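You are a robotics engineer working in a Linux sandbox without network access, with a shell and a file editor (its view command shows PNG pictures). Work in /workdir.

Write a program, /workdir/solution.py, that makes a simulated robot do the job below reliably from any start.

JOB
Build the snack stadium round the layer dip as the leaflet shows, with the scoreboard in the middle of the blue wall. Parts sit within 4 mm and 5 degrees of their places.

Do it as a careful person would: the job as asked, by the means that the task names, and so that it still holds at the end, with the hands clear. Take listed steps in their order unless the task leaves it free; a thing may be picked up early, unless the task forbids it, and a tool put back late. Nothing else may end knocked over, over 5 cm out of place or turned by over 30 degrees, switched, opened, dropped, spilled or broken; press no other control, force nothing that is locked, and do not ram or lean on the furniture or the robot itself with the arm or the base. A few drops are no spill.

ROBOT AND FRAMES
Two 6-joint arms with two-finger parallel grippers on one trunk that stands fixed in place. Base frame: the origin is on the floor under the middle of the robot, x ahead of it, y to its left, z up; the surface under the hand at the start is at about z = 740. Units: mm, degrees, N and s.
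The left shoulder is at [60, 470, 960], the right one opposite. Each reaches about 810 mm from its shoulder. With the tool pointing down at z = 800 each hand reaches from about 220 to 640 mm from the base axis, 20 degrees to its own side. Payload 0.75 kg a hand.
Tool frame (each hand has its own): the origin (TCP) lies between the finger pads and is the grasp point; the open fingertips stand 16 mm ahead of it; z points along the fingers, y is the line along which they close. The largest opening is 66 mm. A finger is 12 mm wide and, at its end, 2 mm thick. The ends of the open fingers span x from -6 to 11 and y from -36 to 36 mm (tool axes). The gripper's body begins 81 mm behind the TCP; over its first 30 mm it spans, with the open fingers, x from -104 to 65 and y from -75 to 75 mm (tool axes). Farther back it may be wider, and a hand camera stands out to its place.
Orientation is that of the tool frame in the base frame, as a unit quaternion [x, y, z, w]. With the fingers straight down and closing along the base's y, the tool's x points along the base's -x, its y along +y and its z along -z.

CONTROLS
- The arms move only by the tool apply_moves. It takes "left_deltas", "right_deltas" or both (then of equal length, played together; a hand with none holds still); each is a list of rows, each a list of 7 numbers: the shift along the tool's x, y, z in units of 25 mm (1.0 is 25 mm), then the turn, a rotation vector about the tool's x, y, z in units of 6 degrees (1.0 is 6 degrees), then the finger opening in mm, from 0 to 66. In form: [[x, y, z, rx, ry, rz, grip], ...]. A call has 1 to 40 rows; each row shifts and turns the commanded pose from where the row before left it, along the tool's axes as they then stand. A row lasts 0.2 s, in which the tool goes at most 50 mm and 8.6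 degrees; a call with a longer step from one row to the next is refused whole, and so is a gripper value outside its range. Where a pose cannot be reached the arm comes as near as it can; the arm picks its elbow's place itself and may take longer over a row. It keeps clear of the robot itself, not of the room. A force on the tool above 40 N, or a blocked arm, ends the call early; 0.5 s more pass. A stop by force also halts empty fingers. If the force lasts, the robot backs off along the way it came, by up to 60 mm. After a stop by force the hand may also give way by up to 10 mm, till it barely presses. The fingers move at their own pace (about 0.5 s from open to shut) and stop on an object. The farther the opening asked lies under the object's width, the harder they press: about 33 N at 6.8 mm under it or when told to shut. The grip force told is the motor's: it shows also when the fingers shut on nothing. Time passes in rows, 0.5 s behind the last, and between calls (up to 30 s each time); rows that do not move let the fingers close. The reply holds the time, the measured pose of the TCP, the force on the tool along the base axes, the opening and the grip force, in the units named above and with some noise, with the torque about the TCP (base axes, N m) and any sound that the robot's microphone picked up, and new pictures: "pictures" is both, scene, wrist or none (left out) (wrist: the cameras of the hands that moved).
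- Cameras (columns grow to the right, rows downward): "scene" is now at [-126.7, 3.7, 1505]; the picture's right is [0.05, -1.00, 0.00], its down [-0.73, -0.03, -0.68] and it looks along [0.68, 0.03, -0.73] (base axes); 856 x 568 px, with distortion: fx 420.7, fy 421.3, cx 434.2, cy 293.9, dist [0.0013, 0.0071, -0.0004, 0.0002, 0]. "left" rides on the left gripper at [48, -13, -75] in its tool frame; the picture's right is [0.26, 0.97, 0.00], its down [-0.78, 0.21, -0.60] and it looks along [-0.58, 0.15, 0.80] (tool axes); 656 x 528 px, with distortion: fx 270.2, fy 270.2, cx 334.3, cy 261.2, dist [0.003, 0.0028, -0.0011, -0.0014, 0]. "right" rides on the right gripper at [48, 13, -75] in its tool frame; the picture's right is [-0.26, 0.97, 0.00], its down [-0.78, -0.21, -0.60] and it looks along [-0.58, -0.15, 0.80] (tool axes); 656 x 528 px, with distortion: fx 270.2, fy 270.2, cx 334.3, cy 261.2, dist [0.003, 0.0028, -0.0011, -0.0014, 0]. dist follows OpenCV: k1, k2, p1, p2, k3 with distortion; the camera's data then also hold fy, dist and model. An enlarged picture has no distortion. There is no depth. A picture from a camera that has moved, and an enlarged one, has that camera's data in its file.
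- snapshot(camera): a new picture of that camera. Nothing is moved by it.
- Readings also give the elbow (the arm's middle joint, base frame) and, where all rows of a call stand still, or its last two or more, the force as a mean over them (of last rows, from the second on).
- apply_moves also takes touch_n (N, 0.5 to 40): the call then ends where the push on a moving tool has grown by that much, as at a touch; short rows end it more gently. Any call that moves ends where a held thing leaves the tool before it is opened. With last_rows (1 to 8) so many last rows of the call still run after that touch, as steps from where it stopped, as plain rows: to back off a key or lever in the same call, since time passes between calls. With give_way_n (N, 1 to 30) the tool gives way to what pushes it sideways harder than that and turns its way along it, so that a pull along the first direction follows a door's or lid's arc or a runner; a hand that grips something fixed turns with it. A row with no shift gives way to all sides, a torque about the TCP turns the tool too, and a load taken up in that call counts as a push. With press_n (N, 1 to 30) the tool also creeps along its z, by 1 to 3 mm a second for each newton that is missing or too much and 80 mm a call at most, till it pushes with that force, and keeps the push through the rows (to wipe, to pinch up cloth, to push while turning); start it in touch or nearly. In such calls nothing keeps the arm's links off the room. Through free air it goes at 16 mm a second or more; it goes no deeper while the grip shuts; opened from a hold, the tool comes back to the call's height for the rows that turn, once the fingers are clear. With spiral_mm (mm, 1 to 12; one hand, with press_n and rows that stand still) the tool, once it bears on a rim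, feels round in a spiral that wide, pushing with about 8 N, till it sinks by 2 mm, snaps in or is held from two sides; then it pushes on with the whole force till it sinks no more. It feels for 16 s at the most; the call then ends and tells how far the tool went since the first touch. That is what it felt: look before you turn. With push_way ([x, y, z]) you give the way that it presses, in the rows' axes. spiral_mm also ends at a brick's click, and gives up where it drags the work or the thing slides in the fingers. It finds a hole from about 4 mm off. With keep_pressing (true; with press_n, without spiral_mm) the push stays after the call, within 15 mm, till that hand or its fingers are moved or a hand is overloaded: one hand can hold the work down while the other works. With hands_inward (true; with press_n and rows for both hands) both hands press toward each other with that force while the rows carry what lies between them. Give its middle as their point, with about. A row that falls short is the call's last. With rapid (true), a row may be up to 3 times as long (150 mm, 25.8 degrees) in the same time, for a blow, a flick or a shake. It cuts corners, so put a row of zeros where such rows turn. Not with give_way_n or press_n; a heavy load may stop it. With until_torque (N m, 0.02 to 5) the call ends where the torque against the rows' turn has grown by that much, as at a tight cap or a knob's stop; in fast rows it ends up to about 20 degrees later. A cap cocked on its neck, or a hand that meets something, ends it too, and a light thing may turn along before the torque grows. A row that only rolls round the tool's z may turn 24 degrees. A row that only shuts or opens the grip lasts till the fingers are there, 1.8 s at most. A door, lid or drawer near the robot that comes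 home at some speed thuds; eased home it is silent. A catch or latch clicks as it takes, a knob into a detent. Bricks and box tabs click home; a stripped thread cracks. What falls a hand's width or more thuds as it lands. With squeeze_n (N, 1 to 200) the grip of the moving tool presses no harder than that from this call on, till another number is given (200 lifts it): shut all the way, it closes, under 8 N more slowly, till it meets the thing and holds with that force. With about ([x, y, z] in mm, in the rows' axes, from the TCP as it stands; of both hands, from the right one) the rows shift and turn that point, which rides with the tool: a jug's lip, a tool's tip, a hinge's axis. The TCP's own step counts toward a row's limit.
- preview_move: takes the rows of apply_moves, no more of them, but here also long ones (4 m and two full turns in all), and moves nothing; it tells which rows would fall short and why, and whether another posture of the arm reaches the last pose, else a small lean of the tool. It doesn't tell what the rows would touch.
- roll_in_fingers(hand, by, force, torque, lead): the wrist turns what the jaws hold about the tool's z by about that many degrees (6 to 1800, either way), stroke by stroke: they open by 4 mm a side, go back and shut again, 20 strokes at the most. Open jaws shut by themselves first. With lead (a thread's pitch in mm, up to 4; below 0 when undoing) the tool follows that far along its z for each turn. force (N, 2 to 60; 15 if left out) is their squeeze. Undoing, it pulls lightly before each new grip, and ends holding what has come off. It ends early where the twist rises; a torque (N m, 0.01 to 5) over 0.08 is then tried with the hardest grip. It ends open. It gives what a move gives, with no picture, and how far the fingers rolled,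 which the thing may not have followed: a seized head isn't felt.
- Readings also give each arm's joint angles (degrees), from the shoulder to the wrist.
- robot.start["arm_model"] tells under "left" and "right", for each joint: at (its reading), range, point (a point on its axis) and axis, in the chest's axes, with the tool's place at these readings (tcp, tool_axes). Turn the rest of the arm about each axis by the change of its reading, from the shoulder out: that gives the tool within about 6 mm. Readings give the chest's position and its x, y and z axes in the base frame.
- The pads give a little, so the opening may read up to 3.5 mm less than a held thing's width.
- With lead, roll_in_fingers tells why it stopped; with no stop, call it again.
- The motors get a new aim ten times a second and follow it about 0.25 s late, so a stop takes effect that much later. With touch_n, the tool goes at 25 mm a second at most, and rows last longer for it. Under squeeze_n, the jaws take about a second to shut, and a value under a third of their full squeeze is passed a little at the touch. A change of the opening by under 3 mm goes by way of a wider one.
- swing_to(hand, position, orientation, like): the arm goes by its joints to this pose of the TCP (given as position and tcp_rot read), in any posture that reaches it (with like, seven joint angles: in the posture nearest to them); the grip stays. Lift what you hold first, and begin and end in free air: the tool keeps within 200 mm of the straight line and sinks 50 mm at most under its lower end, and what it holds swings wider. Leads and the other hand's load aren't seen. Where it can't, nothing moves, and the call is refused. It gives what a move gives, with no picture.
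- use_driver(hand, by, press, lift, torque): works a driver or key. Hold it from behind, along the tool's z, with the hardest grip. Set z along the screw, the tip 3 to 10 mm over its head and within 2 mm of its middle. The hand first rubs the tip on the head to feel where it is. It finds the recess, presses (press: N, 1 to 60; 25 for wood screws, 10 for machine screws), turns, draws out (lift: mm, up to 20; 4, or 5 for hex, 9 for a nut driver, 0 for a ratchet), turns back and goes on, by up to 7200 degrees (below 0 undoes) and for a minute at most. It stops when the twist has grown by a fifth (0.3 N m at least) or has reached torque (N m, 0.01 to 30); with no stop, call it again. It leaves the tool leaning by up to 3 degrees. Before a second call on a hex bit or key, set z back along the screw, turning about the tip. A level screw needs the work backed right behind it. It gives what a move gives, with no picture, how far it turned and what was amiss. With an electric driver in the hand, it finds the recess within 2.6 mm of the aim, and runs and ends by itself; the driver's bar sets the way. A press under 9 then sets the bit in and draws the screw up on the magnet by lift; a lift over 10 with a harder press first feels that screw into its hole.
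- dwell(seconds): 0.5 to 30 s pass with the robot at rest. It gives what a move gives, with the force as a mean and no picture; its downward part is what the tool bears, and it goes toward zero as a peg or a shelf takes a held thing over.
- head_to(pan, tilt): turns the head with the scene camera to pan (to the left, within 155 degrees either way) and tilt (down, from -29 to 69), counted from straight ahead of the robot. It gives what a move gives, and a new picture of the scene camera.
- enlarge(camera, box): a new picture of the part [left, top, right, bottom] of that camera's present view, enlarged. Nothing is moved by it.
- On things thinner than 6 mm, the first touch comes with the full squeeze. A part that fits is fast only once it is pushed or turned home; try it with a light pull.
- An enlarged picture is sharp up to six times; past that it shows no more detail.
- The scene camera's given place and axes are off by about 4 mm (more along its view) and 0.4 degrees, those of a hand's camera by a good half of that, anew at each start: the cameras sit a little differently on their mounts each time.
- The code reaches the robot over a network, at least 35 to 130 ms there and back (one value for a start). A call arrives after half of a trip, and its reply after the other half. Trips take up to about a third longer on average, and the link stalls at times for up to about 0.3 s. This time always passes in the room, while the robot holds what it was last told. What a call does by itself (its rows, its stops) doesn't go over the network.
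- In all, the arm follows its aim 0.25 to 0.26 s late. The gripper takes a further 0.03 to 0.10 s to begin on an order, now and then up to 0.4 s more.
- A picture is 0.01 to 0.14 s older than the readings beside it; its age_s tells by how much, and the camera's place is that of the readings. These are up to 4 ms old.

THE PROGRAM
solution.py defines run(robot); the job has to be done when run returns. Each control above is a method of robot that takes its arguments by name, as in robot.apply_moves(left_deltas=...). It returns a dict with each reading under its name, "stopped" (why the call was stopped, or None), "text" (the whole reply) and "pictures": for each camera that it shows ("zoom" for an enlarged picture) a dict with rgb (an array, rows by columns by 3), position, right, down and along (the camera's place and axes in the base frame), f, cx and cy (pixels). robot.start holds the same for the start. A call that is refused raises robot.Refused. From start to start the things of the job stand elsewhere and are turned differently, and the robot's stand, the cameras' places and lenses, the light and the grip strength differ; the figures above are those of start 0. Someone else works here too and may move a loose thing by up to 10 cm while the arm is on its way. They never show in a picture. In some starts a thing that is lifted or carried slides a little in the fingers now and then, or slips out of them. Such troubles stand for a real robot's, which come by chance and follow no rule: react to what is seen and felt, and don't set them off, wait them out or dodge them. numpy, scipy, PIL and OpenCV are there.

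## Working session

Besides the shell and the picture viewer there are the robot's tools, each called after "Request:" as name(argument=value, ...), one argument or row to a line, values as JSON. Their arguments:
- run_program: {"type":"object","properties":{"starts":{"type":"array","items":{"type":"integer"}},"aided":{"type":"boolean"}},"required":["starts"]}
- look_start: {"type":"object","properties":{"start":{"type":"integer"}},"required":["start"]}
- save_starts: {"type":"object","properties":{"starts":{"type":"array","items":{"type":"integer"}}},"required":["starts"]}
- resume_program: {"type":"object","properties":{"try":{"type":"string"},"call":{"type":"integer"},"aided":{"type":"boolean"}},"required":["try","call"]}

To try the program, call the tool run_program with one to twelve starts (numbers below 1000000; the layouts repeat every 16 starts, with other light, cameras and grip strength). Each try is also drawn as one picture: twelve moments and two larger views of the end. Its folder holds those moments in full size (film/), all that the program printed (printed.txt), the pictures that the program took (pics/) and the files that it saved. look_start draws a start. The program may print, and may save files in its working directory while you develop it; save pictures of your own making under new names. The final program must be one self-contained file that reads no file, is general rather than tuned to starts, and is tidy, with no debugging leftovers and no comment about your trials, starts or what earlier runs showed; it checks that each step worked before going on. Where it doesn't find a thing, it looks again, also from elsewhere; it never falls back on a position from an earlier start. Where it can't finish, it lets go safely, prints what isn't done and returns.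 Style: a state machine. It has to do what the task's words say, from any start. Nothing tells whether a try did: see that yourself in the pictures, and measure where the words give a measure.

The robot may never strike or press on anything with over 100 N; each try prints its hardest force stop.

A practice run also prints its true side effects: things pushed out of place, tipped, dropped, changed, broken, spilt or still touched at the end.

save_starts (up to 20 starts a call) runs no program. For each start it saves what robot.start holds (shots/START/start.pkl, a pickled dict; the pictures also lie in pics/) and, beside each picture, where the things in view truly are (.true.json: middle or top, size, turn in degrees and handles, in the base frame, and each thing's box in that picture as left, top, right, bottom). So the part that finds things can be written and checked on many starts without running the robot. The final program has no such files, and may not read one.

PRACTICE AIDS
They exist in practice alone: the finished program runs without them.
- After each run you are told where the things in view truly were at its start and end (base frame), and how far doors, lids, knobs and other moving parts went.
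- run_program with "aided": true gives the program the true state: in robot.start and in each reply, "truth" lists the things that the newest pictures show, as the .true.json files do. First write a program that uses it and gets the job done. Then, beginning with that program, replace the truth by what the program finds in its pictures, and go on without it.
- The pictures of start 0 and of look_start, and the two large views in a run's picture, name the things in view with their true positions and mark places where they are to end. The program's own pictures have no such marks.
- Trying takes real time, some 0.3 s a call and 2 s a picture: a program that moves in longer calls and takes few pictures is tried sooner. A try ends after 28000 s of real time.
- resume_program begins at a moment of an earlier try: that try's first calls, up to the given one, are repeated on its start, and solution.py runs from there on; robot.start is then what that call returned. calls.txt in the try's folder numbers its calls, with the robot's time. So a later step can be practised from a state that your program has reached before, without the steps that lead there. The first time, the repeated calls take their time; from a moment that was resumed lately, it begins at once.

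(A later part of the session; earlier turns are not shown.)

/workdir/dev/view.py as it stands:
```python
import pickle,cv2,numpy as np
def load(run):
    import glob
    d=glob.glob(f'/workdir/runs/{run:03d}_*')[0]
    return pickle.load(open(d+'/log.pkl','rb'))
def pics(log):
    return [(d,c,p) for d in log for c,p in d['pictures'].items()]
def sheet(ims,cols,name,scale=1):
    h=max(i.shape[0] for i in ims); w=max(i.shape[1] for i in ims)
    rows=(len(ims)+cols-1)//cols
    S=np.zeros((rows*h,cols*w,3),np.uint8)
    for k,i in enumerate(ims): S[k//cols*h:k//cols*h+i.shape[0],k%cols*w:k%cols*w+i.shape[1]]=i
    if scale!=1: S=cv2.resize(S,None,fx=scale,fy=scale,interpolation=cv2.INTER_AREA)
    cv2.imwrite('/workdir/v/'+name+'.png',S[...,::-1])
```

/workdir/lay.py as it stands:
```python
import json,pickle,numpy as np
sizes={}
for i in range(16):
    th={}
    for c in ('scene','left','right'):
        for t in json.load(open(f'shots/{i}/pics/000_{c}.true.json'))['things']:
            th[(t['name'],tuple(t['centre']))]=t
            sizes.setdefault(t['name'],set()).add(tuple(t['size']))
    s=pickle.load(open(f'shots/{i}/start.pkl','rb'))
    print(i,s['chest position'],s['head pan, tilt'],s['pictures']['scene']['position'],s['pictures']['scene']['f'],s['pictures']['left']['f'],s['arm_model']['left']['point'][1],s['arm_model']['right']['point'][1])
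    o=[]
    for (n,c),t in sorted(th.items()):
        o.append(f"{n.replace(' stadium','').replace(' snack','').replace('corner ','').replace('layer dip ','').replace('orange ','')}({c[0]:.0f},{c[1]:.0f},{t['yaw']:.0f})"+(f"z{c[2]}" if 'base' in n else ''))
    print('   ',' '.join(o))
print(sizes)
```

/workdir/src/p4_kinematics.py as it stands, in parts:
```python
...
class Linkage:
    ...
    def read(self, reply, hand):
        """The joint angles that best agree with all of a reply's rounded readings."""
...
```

```bash
cd /workdir; cat src/p5_arm.py dev/e4.py dev/lib.py dev/mk.sh
```

```text
# ---------------------------------------------------------------------------
# An arm: its calibration, its friction and its moves
# ---------------------------------------------------------------------------

# Expected sizes of the joints' offsets, their sag for each N m, and the camera's slip on its mount.
ERROR_SIZES = np.r_[np.array([1, 1, 1.5, 2, 2, 2]) * DEG, np.array([0, 0.1, 0.2, 0.4, 0.4, 0]) * DEG,
                    np.full(3, 1.5), np.full(3, 0.2 * DEG)]


class Arm:
    def __init__(self, robot, hand):
        self.robot, self.hand = robot, hand
        self.side = 1 if hand == "left" else -1
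        self.linkage = Linkage(robot.start, hand)
        first = Picture(robot.start["pictures"][hand])
        self.white = first.white
        self.mount = inverse(self.linkage.home) @ first.told
        self.errors = np.zeros(len(ERROR_SIZES))
        self.grip = 66.0
        self.load = 0.0
        self.note(robot.start)
        self.aim = self.q.copy()
        self.learned = np.zeros((2, 6))

    def note(self, reply):
        self.reply = reply
        self.q = self.linkage.read(reply, self.hand)
        self.width = reply[self.hand + "_gripper_width"]

    def torques(self, q):
        """The pull of gravity on each joint, in N m."""
        tool, points, axes = self.linkage.links(q)
        masses = ((0.4 * points[1] + 0.6 * points[2], 0.8, 2), (0.5 * (points[2] + points[3]), 0.85, 3),
                  (points[3] + 80 * tool[:3, 2], 0.85, 6), (tool[:3, 3], self.load, 6))
        result = np.zeros(6)
        for place, mass, count in masses:
            lever = place - points[:count]
            result[:count] += (lever[:, 0] * axes[:count, 1] - lever[:, 1] * axes[:count, 0]) * mass * 9.81e-3
        return result

    def bend(self, q, errors):
        return errors[:6] + errors[6:12] * self.torques(q)

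    def pose_at(self, q, errors=None):
        """Where the tool truly is when the motors read q."""
        return self.linkage.forward(q + self.bend(q, self.errors if errors is None else errors))

    def angles_for(self, tool):
        q = self.linkage.solve(tool)
        return q - self.bend(q - self.errors[:6], self.errors)

    @property
    def tool(self):
        return self.pose_at(self.q)

    def eye(self, errors=None):
        """The camera's pose in the tool's frame."""
        return nudged(self.mount, (self.errors if errors is None else errors)[12:])

    def motors_of(self, picture):
        return self.linkage.solve(picture.told @ inverse(self.mount))

    def band(self, q):
        """How far the aim must lie below and above each joint for it to move."""
        pull = self.torques(q)
        half = np.array([0.14, 0.12 + 0.10 * abs(pull[1]), 0.40, 0.2, 0.2, 0.16])
        middle = -pull * np.array([0, 0.04, 0.04, 0.1, 0.1, 0])
        return np.array([middle - half, middle + half]) * DEG + self.learned

    def sync(self, q):
        """Swing to these angles, which also makes the robot's aim known."""
        tool = self.linkage.forward(q)
        like = np.insert(q * self.linkage.sign / DEG, 2, 0.0)
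        self.note(self.robot.swing_to(hand=self.hand, position=tool[:3, 3].tolist(), like=like.tolist(),
                                      orientation=Rotation.from_matrix(tool[:3, :3]).as_quat().tolist()))
        self.aim = q.copy()

    def rows(self, aims):
        rows, last = [], self.linkage.forward(self.aim)
        for aim in aims:
            tool = self.linkage.forward(aim)
            rows.append(row_between(last, tool, self.grip))
            last = tool
        return rows

    def send(self, aims, **options):
        self.note(self.robot.apply_moves(**{self.hand + "_deltas": self.rows(aims)}, **options))
        self.aim = aims[-1].copy()

    def swing(self, q, **options):
        fine = [self.linkage.forward(self.aim + (q - self.aim) * t) for t in np.linspace(0, 1, 9)]
        gaps = np.array([gap_between(a, b) for a, b in zip(fine, fine[1:])])
        count = int(np.ceil(max((gaps * 8 / (46, 8.0)).max(), 1)))
        self.send([self.aim + (q - self.aim) * t for t in np.arange(1, count + 1) / count] + [q], **options)


def calibrate(views, base):
    """Fit the arms' errors and the base's pose to views: (arm, angles, camera in the base's frame, covariance)."""
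    arms = list(dict.fromkeys(view[0] for view in views))
    size, freedom = len(ERROR_SIZES), spread(8, (0.05, 0.05, 1))
    slack = np.diag(np.r_[np.full(3, 0.2), np.full(3, 0.05 * DEG)] ** 2)
    weights = [np.linalg.inv(np.linalg.cholesky(view[3] + slack)) for view in views]

    def errors_in(values, arm):
        return values[6 + arms.index(arm) * size:][:size] * ERROR_SIZES

    def misses(values):
        place = nudged(base, freedom @ values[:6])
        parts = []
        for (arm, q, camera, _), weight in zip(views, weights):
            errors = errors_in(values, arm)
            parts.append(weight @ twist_between(arm.pose_at(q, errors) @ arm.eye(errors), place @ camera))
        return np.concatenate(parts + [values])

    values = least_squares(misses, np.zeros(6 + size * len(arms)), max_nfev=12).x
    for arm in arms:
        arm.errors = errors_in(values, arm)
    return nudged(base, freedom @ values[:6]), np.linalg.norm(misses(values)[:6 * len(views)].reshape(-1, 6), axis=1)


import pickle
np.set_printoptions(precision=2,suppress=True,linewidth=200)
def run(robot):
    A={h:Arm(robot,h) for h in('left','right')}
    log=[];lag=[]
    def keep(tag,r,a=None):
        log.append(dict(tag=tag,pictures={k:dict(v) for k,v in r['pictures'].items()},hand=a and a.hand,q=a and a.q.copy(),width=a and a.width,tool=a and a.tool))
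    def park(a): return a.linkage.solve(pose((330,640*a.side,1100),tool_turn(0)))
    for a in A.values(): a.sync(park(a))
    BASE=base_shape()
    r=robot.snapshot(camera='scene');keep('scene',r);white=white_of(r['pictures']['scene']['rgb'])
    t=[t for t in robot.start['truth'] if t['name']=='stadium base'][0]
    base=upright(*t['centre'][:2],740,t['yaw'])
    px=Picture(r['pictures']['scene']).pixels(carry(base,BASE.corners))
    r=robot.enlarge(camera='scene',box=[*map(int,px.min(0)-10),*map(int,px.max(0)+10)]);keep('base',r)
    sp=Picture(r['pictures']['zoom'],white);sp.camera=Frame(sp.told,spread(5,.5));fit([Sight(sp,BASE,Frame(base),most=900)],rounds=4)
    scene_in_base=inverse(base)@sp.camera.local
    views=[]
    for a in A.values():
        aim=carry(base,(-a.side*60,0,21));az=np.degrees(np.arctan2(*(aim-a.linkage.shoulder)[1::-1]))
        for hd,tilt,dist,u in ((0,0,200,120),(60,15,190,90),(-60,20,190,90),(0,35,220,0),(-115*a.side,-10,170,120),(90*a.side,0,170,140),(0,10,270,40)):
            R=tool_turn(az+hd,tilt);look=R@unit(np.array([-.2,0,1]))
            p=carry(base,(-a.side*u,-20,21))-look*dist
            for i in range(40):
                q=a.linkage.solve(pose(p,R))
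                if np.isfinite(q).all() and q[2]>35*DEG: break
                p[:2]+=unit(a.linkage.shoulder[:2]-p[:2])*8
            a.swing(q,pictures='wrist');keep('cal',a.reply,a);lag.append((a.hand,a.aim.copy(),a.q.copy(),'go'))
            pic=Picture(a.reply['pictures'][a.hand],a.white);pic.camera=Frame(pic.told,spread(7,2.5))
            pic.hidden=cv2.dilate((pic.rgb.max(2)<55).astype(np.uint8),np.ones((7,7)))
            s=Sight(pic,BASE,Frame(base),most=400);fit([s],rounds=4)
            print(a.hand,p,q/DEG,s.count,s.agreement,twist_between(pic.told,pic.camera.local)*[1,1,1,57.3,57.3,57.3])
            if s.agreement>.8: views.append((a,a.motors_of(pic),inverse(base)@pic.camera.local,pic.camera.covariance))
        a.swing(park(a))
    b2,res=calibrate(views,base);print(twist_between(base,b2)*[1,1,1,57.3,57.3,57.3],res)
    for a in A.values(): print(a.errors/np.r_[np.full(12,DEG),1,1,1,DEG,DEG,DEG])
    scene=b2@scene_in_base
    a=A['right']
    P=np.array([430,-150,1130.])
    def zoom(a,tag,size=150):
        c=carry(a.tool,(0,0,-70));pp=Picture(log[0]['pictures']['scene']);pp.camera=Frame(scene);u,v=pp.pixels(c)
        r=robot.enlarge(camera='scene',box=[int(u-size),int(max(0,v-size*.66)),int(u+size),int(max(0,v-size*.66)+size*1.32)]);keep(tag,r,a)
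    for hd,tilt in ((0,30),(45,30),(90,0),(135,0),(180,-25),(100,50),(60,0),(20,0),(-45,0),(-90,0),(10,75)):
        q=a.angles_for(pose(P,tool_turn(hd,tilt)));a.swing(q);zoom(a,'sil')
    a.grip=20
    for hd,tilt in ((0,30),(90,0)):
        q=a.angles_for(pose(P,tool_turn(hd,tilt)));a.swing(q);a.swing(q);zoom(a,'sil20',90)
    a.grip=66;a.swing(park(a))
    for pl,pr,tilt in (((380,260,960),(400,-200,900),0),((560,200,960),(590,-130,880),25),((300,400,920),(330,-380,900),0)):
        for a,p,hd in ((A['left'],pl,-20),(A['right'],pr,20)):
            q=a.angles_for(pose(p,tool_turn(hd,tilt)));a.swing(q)
            for s in (1,-1):
                for i in range(5):
                    q=q+s*np.array([.2,.5,.35,.25,.25,.2])*DEG*(2 if i==0 else 1);a.send([q]);lag.append((a.hand,a.aim.copy(),a.q.copy(),s))
    pickle.dump((robot.start,log),open('log.pkl','wb'))
    pickle.dump(dict(lag=lag,scene=scene,base=b2,errors={h:a.errors for h,a in A.items()}),open('extra.pkl','wb'))
import glob,pickle,sys,time,json
for _f in sorted(glob.glob('/workdir/src/p*.py')):
    exec(compile(open(_f).read(),_f,'exec'))
from view import load,pics,sheet
np.set_printoptions(precision=2,suppress=True,linewidth=200)
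def draw(pic,sights,scale=1,crop=None):
    im=cv2.resize(pic.rgb,None,fx=scale,fy=scale,interpolation=cv2.INTER_CUBIC)
    hid=cv2.resize(pic.hidden,None,fx=scale,fy=scale,interpolation=cv2.INTER_NEAREST)
    cs,_=cv2.findContours((hid>0).astype(np.uint8),cv2.RETR_LIST,cv2.CHAIN_APPROX_SIMPLE); cv2.drawContours(im,cs,-1,(0,120,255),1)
    for s in sights:
        if s.picture is not pic or not s.count: continue
        sup=getattr(s,'support',np.zeros(s.count))
        if len(sup)!=s.count: sup=np.zeros(s.count)
        for p,w in zip(s.pixels,sup):
            q=((p+0.5)*scale-0.5)*16
            cv2.circle(im,(int(q[0]),int(q[1])),18,(0,255,0) if w>0.5 else (255,0,255),-1,cv2.LINE_AA,4)
    if crop is not None: im=im[int(crop[1]*scale):int(crop[3]*scale),int(crop[0]*scale):int(crop[2]*scale)]
    return im
def faces(sights,solids=(),fixed=(),sig=1.0,verbose=True):
    """joint LSQ of face offsets and frames"""
    frames=list(dict.fromkeys(f for s in sights for f in s.frame.chain+s.picture.camera.chain if len(f.value)))
    keys={};rows=[];O=[];M=[];Js=[]
    for s in sights:
        s.lay_out([(a.boxes,f.world) for a,f in solids if f is not s.frame])
        if not s.count: continue
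        o,m=s.find_edges(5,3);O.append(o);M.append(m);Js.append(s.jacobian(frames))
        sh=s.shape;R=s.frame.world[:3,:3]
        for i,g in zip(s.index,s.gradient):
            r={}
            g=g@R
            if sh.kind[i]==ROD:
                r[(sh.colour,'rod',float(sh.radius[i]))]=np.linalg.norm(g)
                for ax in range(3):
                    if abs(sh.along[i][ax])<0.5 and abs(sh.point[i][ax])>0.1:
                        r[(sh.colour,'rodpos'+'xyz'[ax],round(abs(float(sh.point[i][ax])),2))]=g[ax]*np.sign(sh.point[i][ax])
            else:
                for N in (sh.first[i],sh.second[i]):
                    ax=int(np.argmax(abs(N)));d=round(float(sh.point[i]@N+sh.radius[i]),2)
                    k=(sh.colour,'xyz'[ax] if abs(N[ax])>0.999 else 'o',d)
                    r[k]=r.get(k,0)+g@N
            for k in r:
                if k[1:] not in fixed: keys.setdefault(k,len(keys))
            rows.append(r)
    F=np.zeros((len(rows),len(keys)))
    for i,r in enumerate(rows):
        for k,v in r.items():
            if k in keys: F[i,keys[k]]=v*sig
    J=np.vstack(Js);v0=np.concatenate([f.value for f in frames])
    O=np.vstack(O)+(J@v0)[:,None]
    v,C,sup=polish(np.hstack([J,F]),O,np.vstack(M),np.ones(len(J)),np.r_[v0,np.zeros(len(keys))])
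    n=len(v0)
    if verbose:
        print('support',sup.mean())
        for k in sorted(keys): 
            i=keys[k]; print('  ',k,'->',round(k[2]+v[n+i]*sig,2),'+-',round(np.sqrt(C[n+i,n+i])*sig,2),'n',int((F[:,i]!=0).sum()))
    return v
#!/bin/bash
cd /workdir; cat src/p*.py "$@" > solution.py
```

View /workdir/start0/pics/000_scene.png

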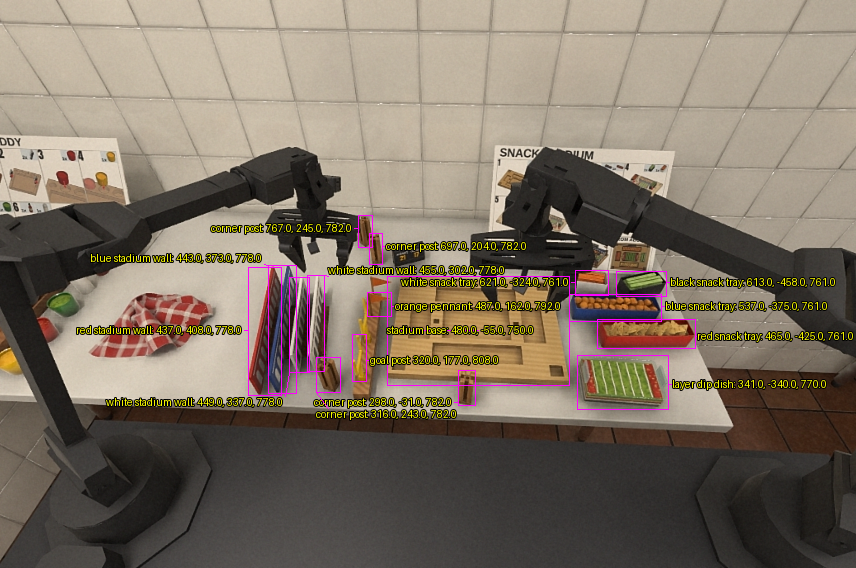

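```bash
cd /workdir; python3 lay.py | cut -c1-260 | head -70; cat dev/view.py; ls runs/002_start0 runs/002_start0/pics | head -60
```

```text
0 [-0.1, -0.1, 960.0] [2.7, 47.2] [-126.7    3.7 1505. ] 420.7 270.2 [60.0, 470.0, 0.0] [60.0, -470.0, 0.0]
    black tray(613,-458,-72) blue tray(537,-375,-90) blue wall(443,373,10) post(298,-31,171) post(316,243,163) post(697,204,99) post(767,245,46) goal post(320,177,-88) dish(341,-340,-92) pennant(487,162,-87) red tray(465,-425,-87) red wall(437,408,10) stadium 
1 [0.1, 0.0, 960.0] [14.3, 47.4] [-129.4   19.8 1504.7] 428.5 270.2 [60.0, 470.0, 0.0] [60.0, -470.0, 0.0]
    black tray(610,-356,-95) blue tray(530,-279,-88) blue wall(452,500,-10) post(444,347,-82) post(640,429,-179) post(661,142,45) post(733,180,33) goal post(378,279,-90) dish(337,-281,-84) pennant(544,257,-90) red tray(446,-263,-89) red wall(458,535,-10) stadi
2 [0.0, 0.0, 960.0] [-7.3, 42.4] [-123.5  -10.8 1511.9] 366.1 270.2 [60.0, 470.0, 0.0] [60.0, -470.0, 0.0]
    black tray(628,-453,-87) blue tray(552,-374,-92) blue wall(488,408,-12) post(297,171,-7) post(325,284,52) post(609,262,-139) post(658,158,89) goal post(365,198,-91) dish(344,-410,90) pennant(530,172,-91) red tray(463,-395,-95) red wall(495,443,-12) stadium
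3 [-0.1, -0.0, 960.0] [-0.7, 44.7] [-1.2450e+02 -1.0000e+00  1.5087e+03] 442.0 270.2 [60.0, 470.0, 0.0] [60.0, -470.0, 0.0]
    black tray(603,-406,-91) blue tray(535,-371,-89) blue wall(497,432,-3) post(292,87,-38) post(315,246,-7) post(341,517,139) post(695,210,-41) goal post(396,226,-88) dish(341,-371,-82) pennant(563,210,-88) red tray(458,-330,-97) red wall(499,468,-3) stadium 
4 [0.1, 0.1, 960.0] [-6.8, 53.0] [-132.6   -8.8 1497.2] 428.0 270.2 [60.0, 470.0, 0.0] [60.0, -470.0, 0.0]
    black tray(617,-574,-89) blue tray(531,-540,99) blue wall(479,273,5) post(289,11,-33) post(336,180,-64) post(540,428,122) post(715,139,-52) goal post(320,88,-91) dish(352,-537,-104) pennant(485,63,-91) red tray(458,-475,-90) red wall(475,309,5) stadium bas
5 [0.0, 0.1, 960.0] [3.5, 54.4] [-133.6    4.5 1495.4] 420.9 270.2 [60.0, 470.0, 0.0] [60.0, -470.0, 0.0]
    black tray(616,-455,-100) blue tray(525,-398,-89) blue wall(438,356,-8) post(301,36,-65) post(397,460,-115) post(561,503,-91) post(622,190,39) goal post(320,177,-86) dish(357,-399,-75) pennant(487,165,-86) red tray(458,-375,-90) red wall(443,391,-8) stadiu
6 [0.0, -0.1, 959.9] [1.7, 41.8] [-122.4    2.5 1512.8] 353.6 270.2 [60.0, 470.0, 0.0] [60.0, -470.0, 0.0]
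    black tray(612,-374,-87) blue tray(532,-323,-91) blue wall(515,472,-10) post(310,347,79) post(352,408,27) post(384,599,-148) post(674,131,6) goal post(386,291,-92) dish(348,-341,84) pennant(551,262,-92) red tray(464,-325,-91) red wall(522,508,-10) stadium 
7 [0.0, -0.1, 960.0] [5.0, 59.4] [-139.3    5.9 1489.2] 391.1 270.2 [60.0, 470.0, 0.0] [60.0, -470.0, 0.0]
    black tray(570,-415,-90) blue tray(495,-314,-88) blue wall(436,410,1) post(286,269,-94) post(415,535,174) post(563,291,-97) post(728,247,-171) goal post(386,210,-82) dish(320,-306,-89) pennant(554,211,-82) red tray(423,-359,-90) red wall(436,446,1) stadium
8 [-0.0, -0.0, 960.0] [-3.7, 43.4] [-123.7   -5.3 1510.5] 418.7 270.2 [60.0, 470.0, 0.0] [60.0, -470.0, 0.0]
    black tray(615,-475,-83) blue tray(539,-386,-88) blue wall(464,360,4) post(290,2,7) post(466,496,-132) post(528,491,-1) post(657,138,-16) goal post(357,227,-98) dish(346,-386,-84) pennant(519,182,-98) red tray(460,-367,-98) red wall(461,396,4) stadium base
9 [0.1, -0.0, 959.9] [7.6, 56.7] [-136.6    9.3 1492.5] 377.6 270.2 [60.0, 470.0, 0.0] [60.0, -470.0, 0.0]
    black tray(618,-451,-88) blue tray(532,-390,-88) blue wall(499,366,-3) post(296,-32,88) post(310,58,99) post(327,270,-80) post(527,498,-15) goal post(324,188,-91) dish(357,-345,-89) pennant(490,161,-91) red tray(461,-431,-91) red wall(501,402,-3) stadium b
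10 [0.0, -0.1, 960.0] [1.9, 56.4] [-135.8    2.3 1492.8] 416.7 270.2 [60.0, 470.0, 0.0] [60.0, -470.0, 0.0]
    black tray(620,-454,-92) blue tray(517,-410,-88) blue wall(559,361,-10) post(310,80,-157) post(319,254,128) post(375,243,62) post(681,-41,59) goal post(375,186,-92) dish(342,-410,87) pennant(540,159,-92) red tray(443,-398,-87) red wall(566,397,-10) stadium
11 [0.0, 0.0, 960.2] [6.1, 58.1] [-138.     7.4 1490.8] 387.2 270.2 [60.0, 470.0, 0.0] [60.0, -470.0, 0.0]
    black tray(624,-463,-90) blue tray(537,-375,-90) blue wall(499,376,-8) post(340,289,102) post(419,478,137) post(620,250,-3) post(683,58,-76) goal post(370,179,-90) dish(326,-375,-90) pennant(536,157,-90) red tray(446,-355,-109) red wall(505,412,-8) stadium
12 [0.0, -0.1, 959.9] [1.2, 49.9] [-129.1    1.6 1501.3] 424.3 270.2 [60.0, 470.0, 0.0] [60.0, -470.0, 0.0]
    black tray(627,-473,-85) blue tray(537,-375,-90) blue wall(450,387,0) post(288,145,155) post(411,254,-127) post(416,530,99) post(627,234,9) goal post(391,181,-90) dish(350,-372,-95) pennant(557,158,-90) red tray(466,-395,-85) red wall(450,423,0) stadium ba
13 [0.1, -0.1, 960.0] [-3.4, 55.6] [-134.9   -4.3 1493.9] 361.6 270.2 [60.0, 470.0, 0.0] [60.0, -470.0, 0.0]
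    black tray(613,-457,-89) blue tray(539,-390,-88) blue wall(485,328,-17) post(313,121,-32) post(314,-74,-159) post(598,500,55) post(702,243,90) goal post(370,179,-90) dish(365,-345,-92) pennant(536,156,-90) red tray(390,-499,3) red wall(495,362,-17) stadium
14 [0.1, -0.1, 960.0] [6.6, 46.4] [-126.5    9.2 1506.2] 401.5 270.2 [60.0, 470.0, 0.0] [60.0, -470.0, 0.0]
    black tray(567,-422,-91) blue tray(487,-325,-90) blue wall(488,401,-13) post(299,305,80) post(302,450,-61) post(337,543,57) post(607,98,131) goal post(293,237,-87) dish(312,-339,-83) pennant(460,222,-87) red tray(422,-344,-89) red wall(496,436,-13) stadium
15 [0.0, 0.0, 960.0] [0.0, 48.0] [-127.4    0.  1503.9] 425.7 270.2 [60.0, 470.0, 0.0] [60.0, -470.0, 0.0]
    black tray(668,-385,-104) blue tray(587,-325,-90) blue wall(556,436,-4) post(351,164,100) post(358,272,61) post(441,536,-134) post(717,132,84) goal post(437,240,-92) dish(408,-326,81) pennant(602,211,-92) red tray(521,-333,-91) red wall(558,472,-4) stadium
{'stadium base': {(370.0, 284.0, 21.0)}, 'layer dip dish': {(150.0, 90.0, 60.0)}, 'red snack tray': {(190.0, 46.0, 42.0)}, 'blue snack tray': {(190.0, 46.0, 42.0)}, 'white snack tray': {(100.0, 46.0, 42.0)}, 'black snack tray': {(100.0, 46.0, 42.0)}, 'red stad
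import pickle,cv2,numpy as np
def load(run):
    import glob
    d=glob.glob(f'/workdir/runs/{run:03d}_*')[0]
    return pickle.load(open(d+'/log.pkl','rb'))
def pics(log):
    return [(d,c,p) for d in log for c,p in d['pictures'].items()]
def sheet(ims,cols,name,scale=1):
    h=max(i.shape[0] for i in ims); w=max(i.shape[1] for i in ims)
    rows=(len(ims)+cols-1)//cols
    S=np.zeros((rows*h,cols*w,3),np.uint8)
    for k,i in enumerate(ims): S[k//cols*h:k//cols*h+i.shape[0],k%cols*w:k%cols*w+i.shape[1]]=i
    if scale!=1: S=cv2.resize(S,None,fx=scale,fy=scale,interpolation=cv2.INTER_AREA)
    cv2.imwrite('/workdir/v/'+name+'.png',S[...,::-1])
runs/002_start0:
calls.txt
film
film.png
pics
printed.txt
solution.py

runs/002_start0/pics:
000_left.json
000_left.png
000_right.json
000_right.png
000_scene.json
000_scene.png
004_scene.json
004_scene.png
005_zoom.json
005_zoom.png
006_zoom.json
006_zoom.png
007_zoom.json
007_zoom.png
008_zoom.json
008_zoom.png
009_zoom.json
009_zoom.png
010_zoom.json
010_zoom.png
011_zoom.json
011_zoom.png
012_zoom.json
012_zoom.png
013_zoom.json
013_zoom.png
014_zoom.json
014_zoom.png
015_zoom.json
015_zoom.png
016_zoom.json
016_zoom.png
017_zoom.json
017_zoom.png
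```

```bash
cd /workdir/dev; cat > t0.py <<'E'
exec(open('lib.py').read())
ims=[cv2.imread(f'../runs/002_start0/pics/{i:03d}_zoom.png')[...,::-1] for i in range(5,18)]
print([i.shape for i in ims])
sheet(ims[:4],2,'z1',1)
sheet(ims[4:],3,'z2',0.75)
E
python3 t0.py; python3 ../lay.py | grep -v '^[0-9]' | sed 's/.*red wall/red wall/' | cut -c1-200 | head -16
```

```text
[(569, 856, 3), (569, 856, 3), (569, 856, 3), (569, 856, 3), (569, 856, 3), (569, 856, 3), (569, 856, 3), (569, 856, 3), (569, 856, 3), (569, 856, 3), (569, 856, 3), (569, 856, 3), (569, 856, 3)]Traceback (most recent call last):
  File "/workdir/dev/../lay.py", line 6, in <module>
    for t in json.load(open(f'shots/{i}/pics/000_{c}.true.json'))['things']:
                       ~~~~^^^^^^^^^^^^^^^^^^^^^^^^^^^^^^^^^^^^^
FileNotFoundError: [Errno 2] No such file or directory: 'shots/0/pics/000_scene.true.json'
```

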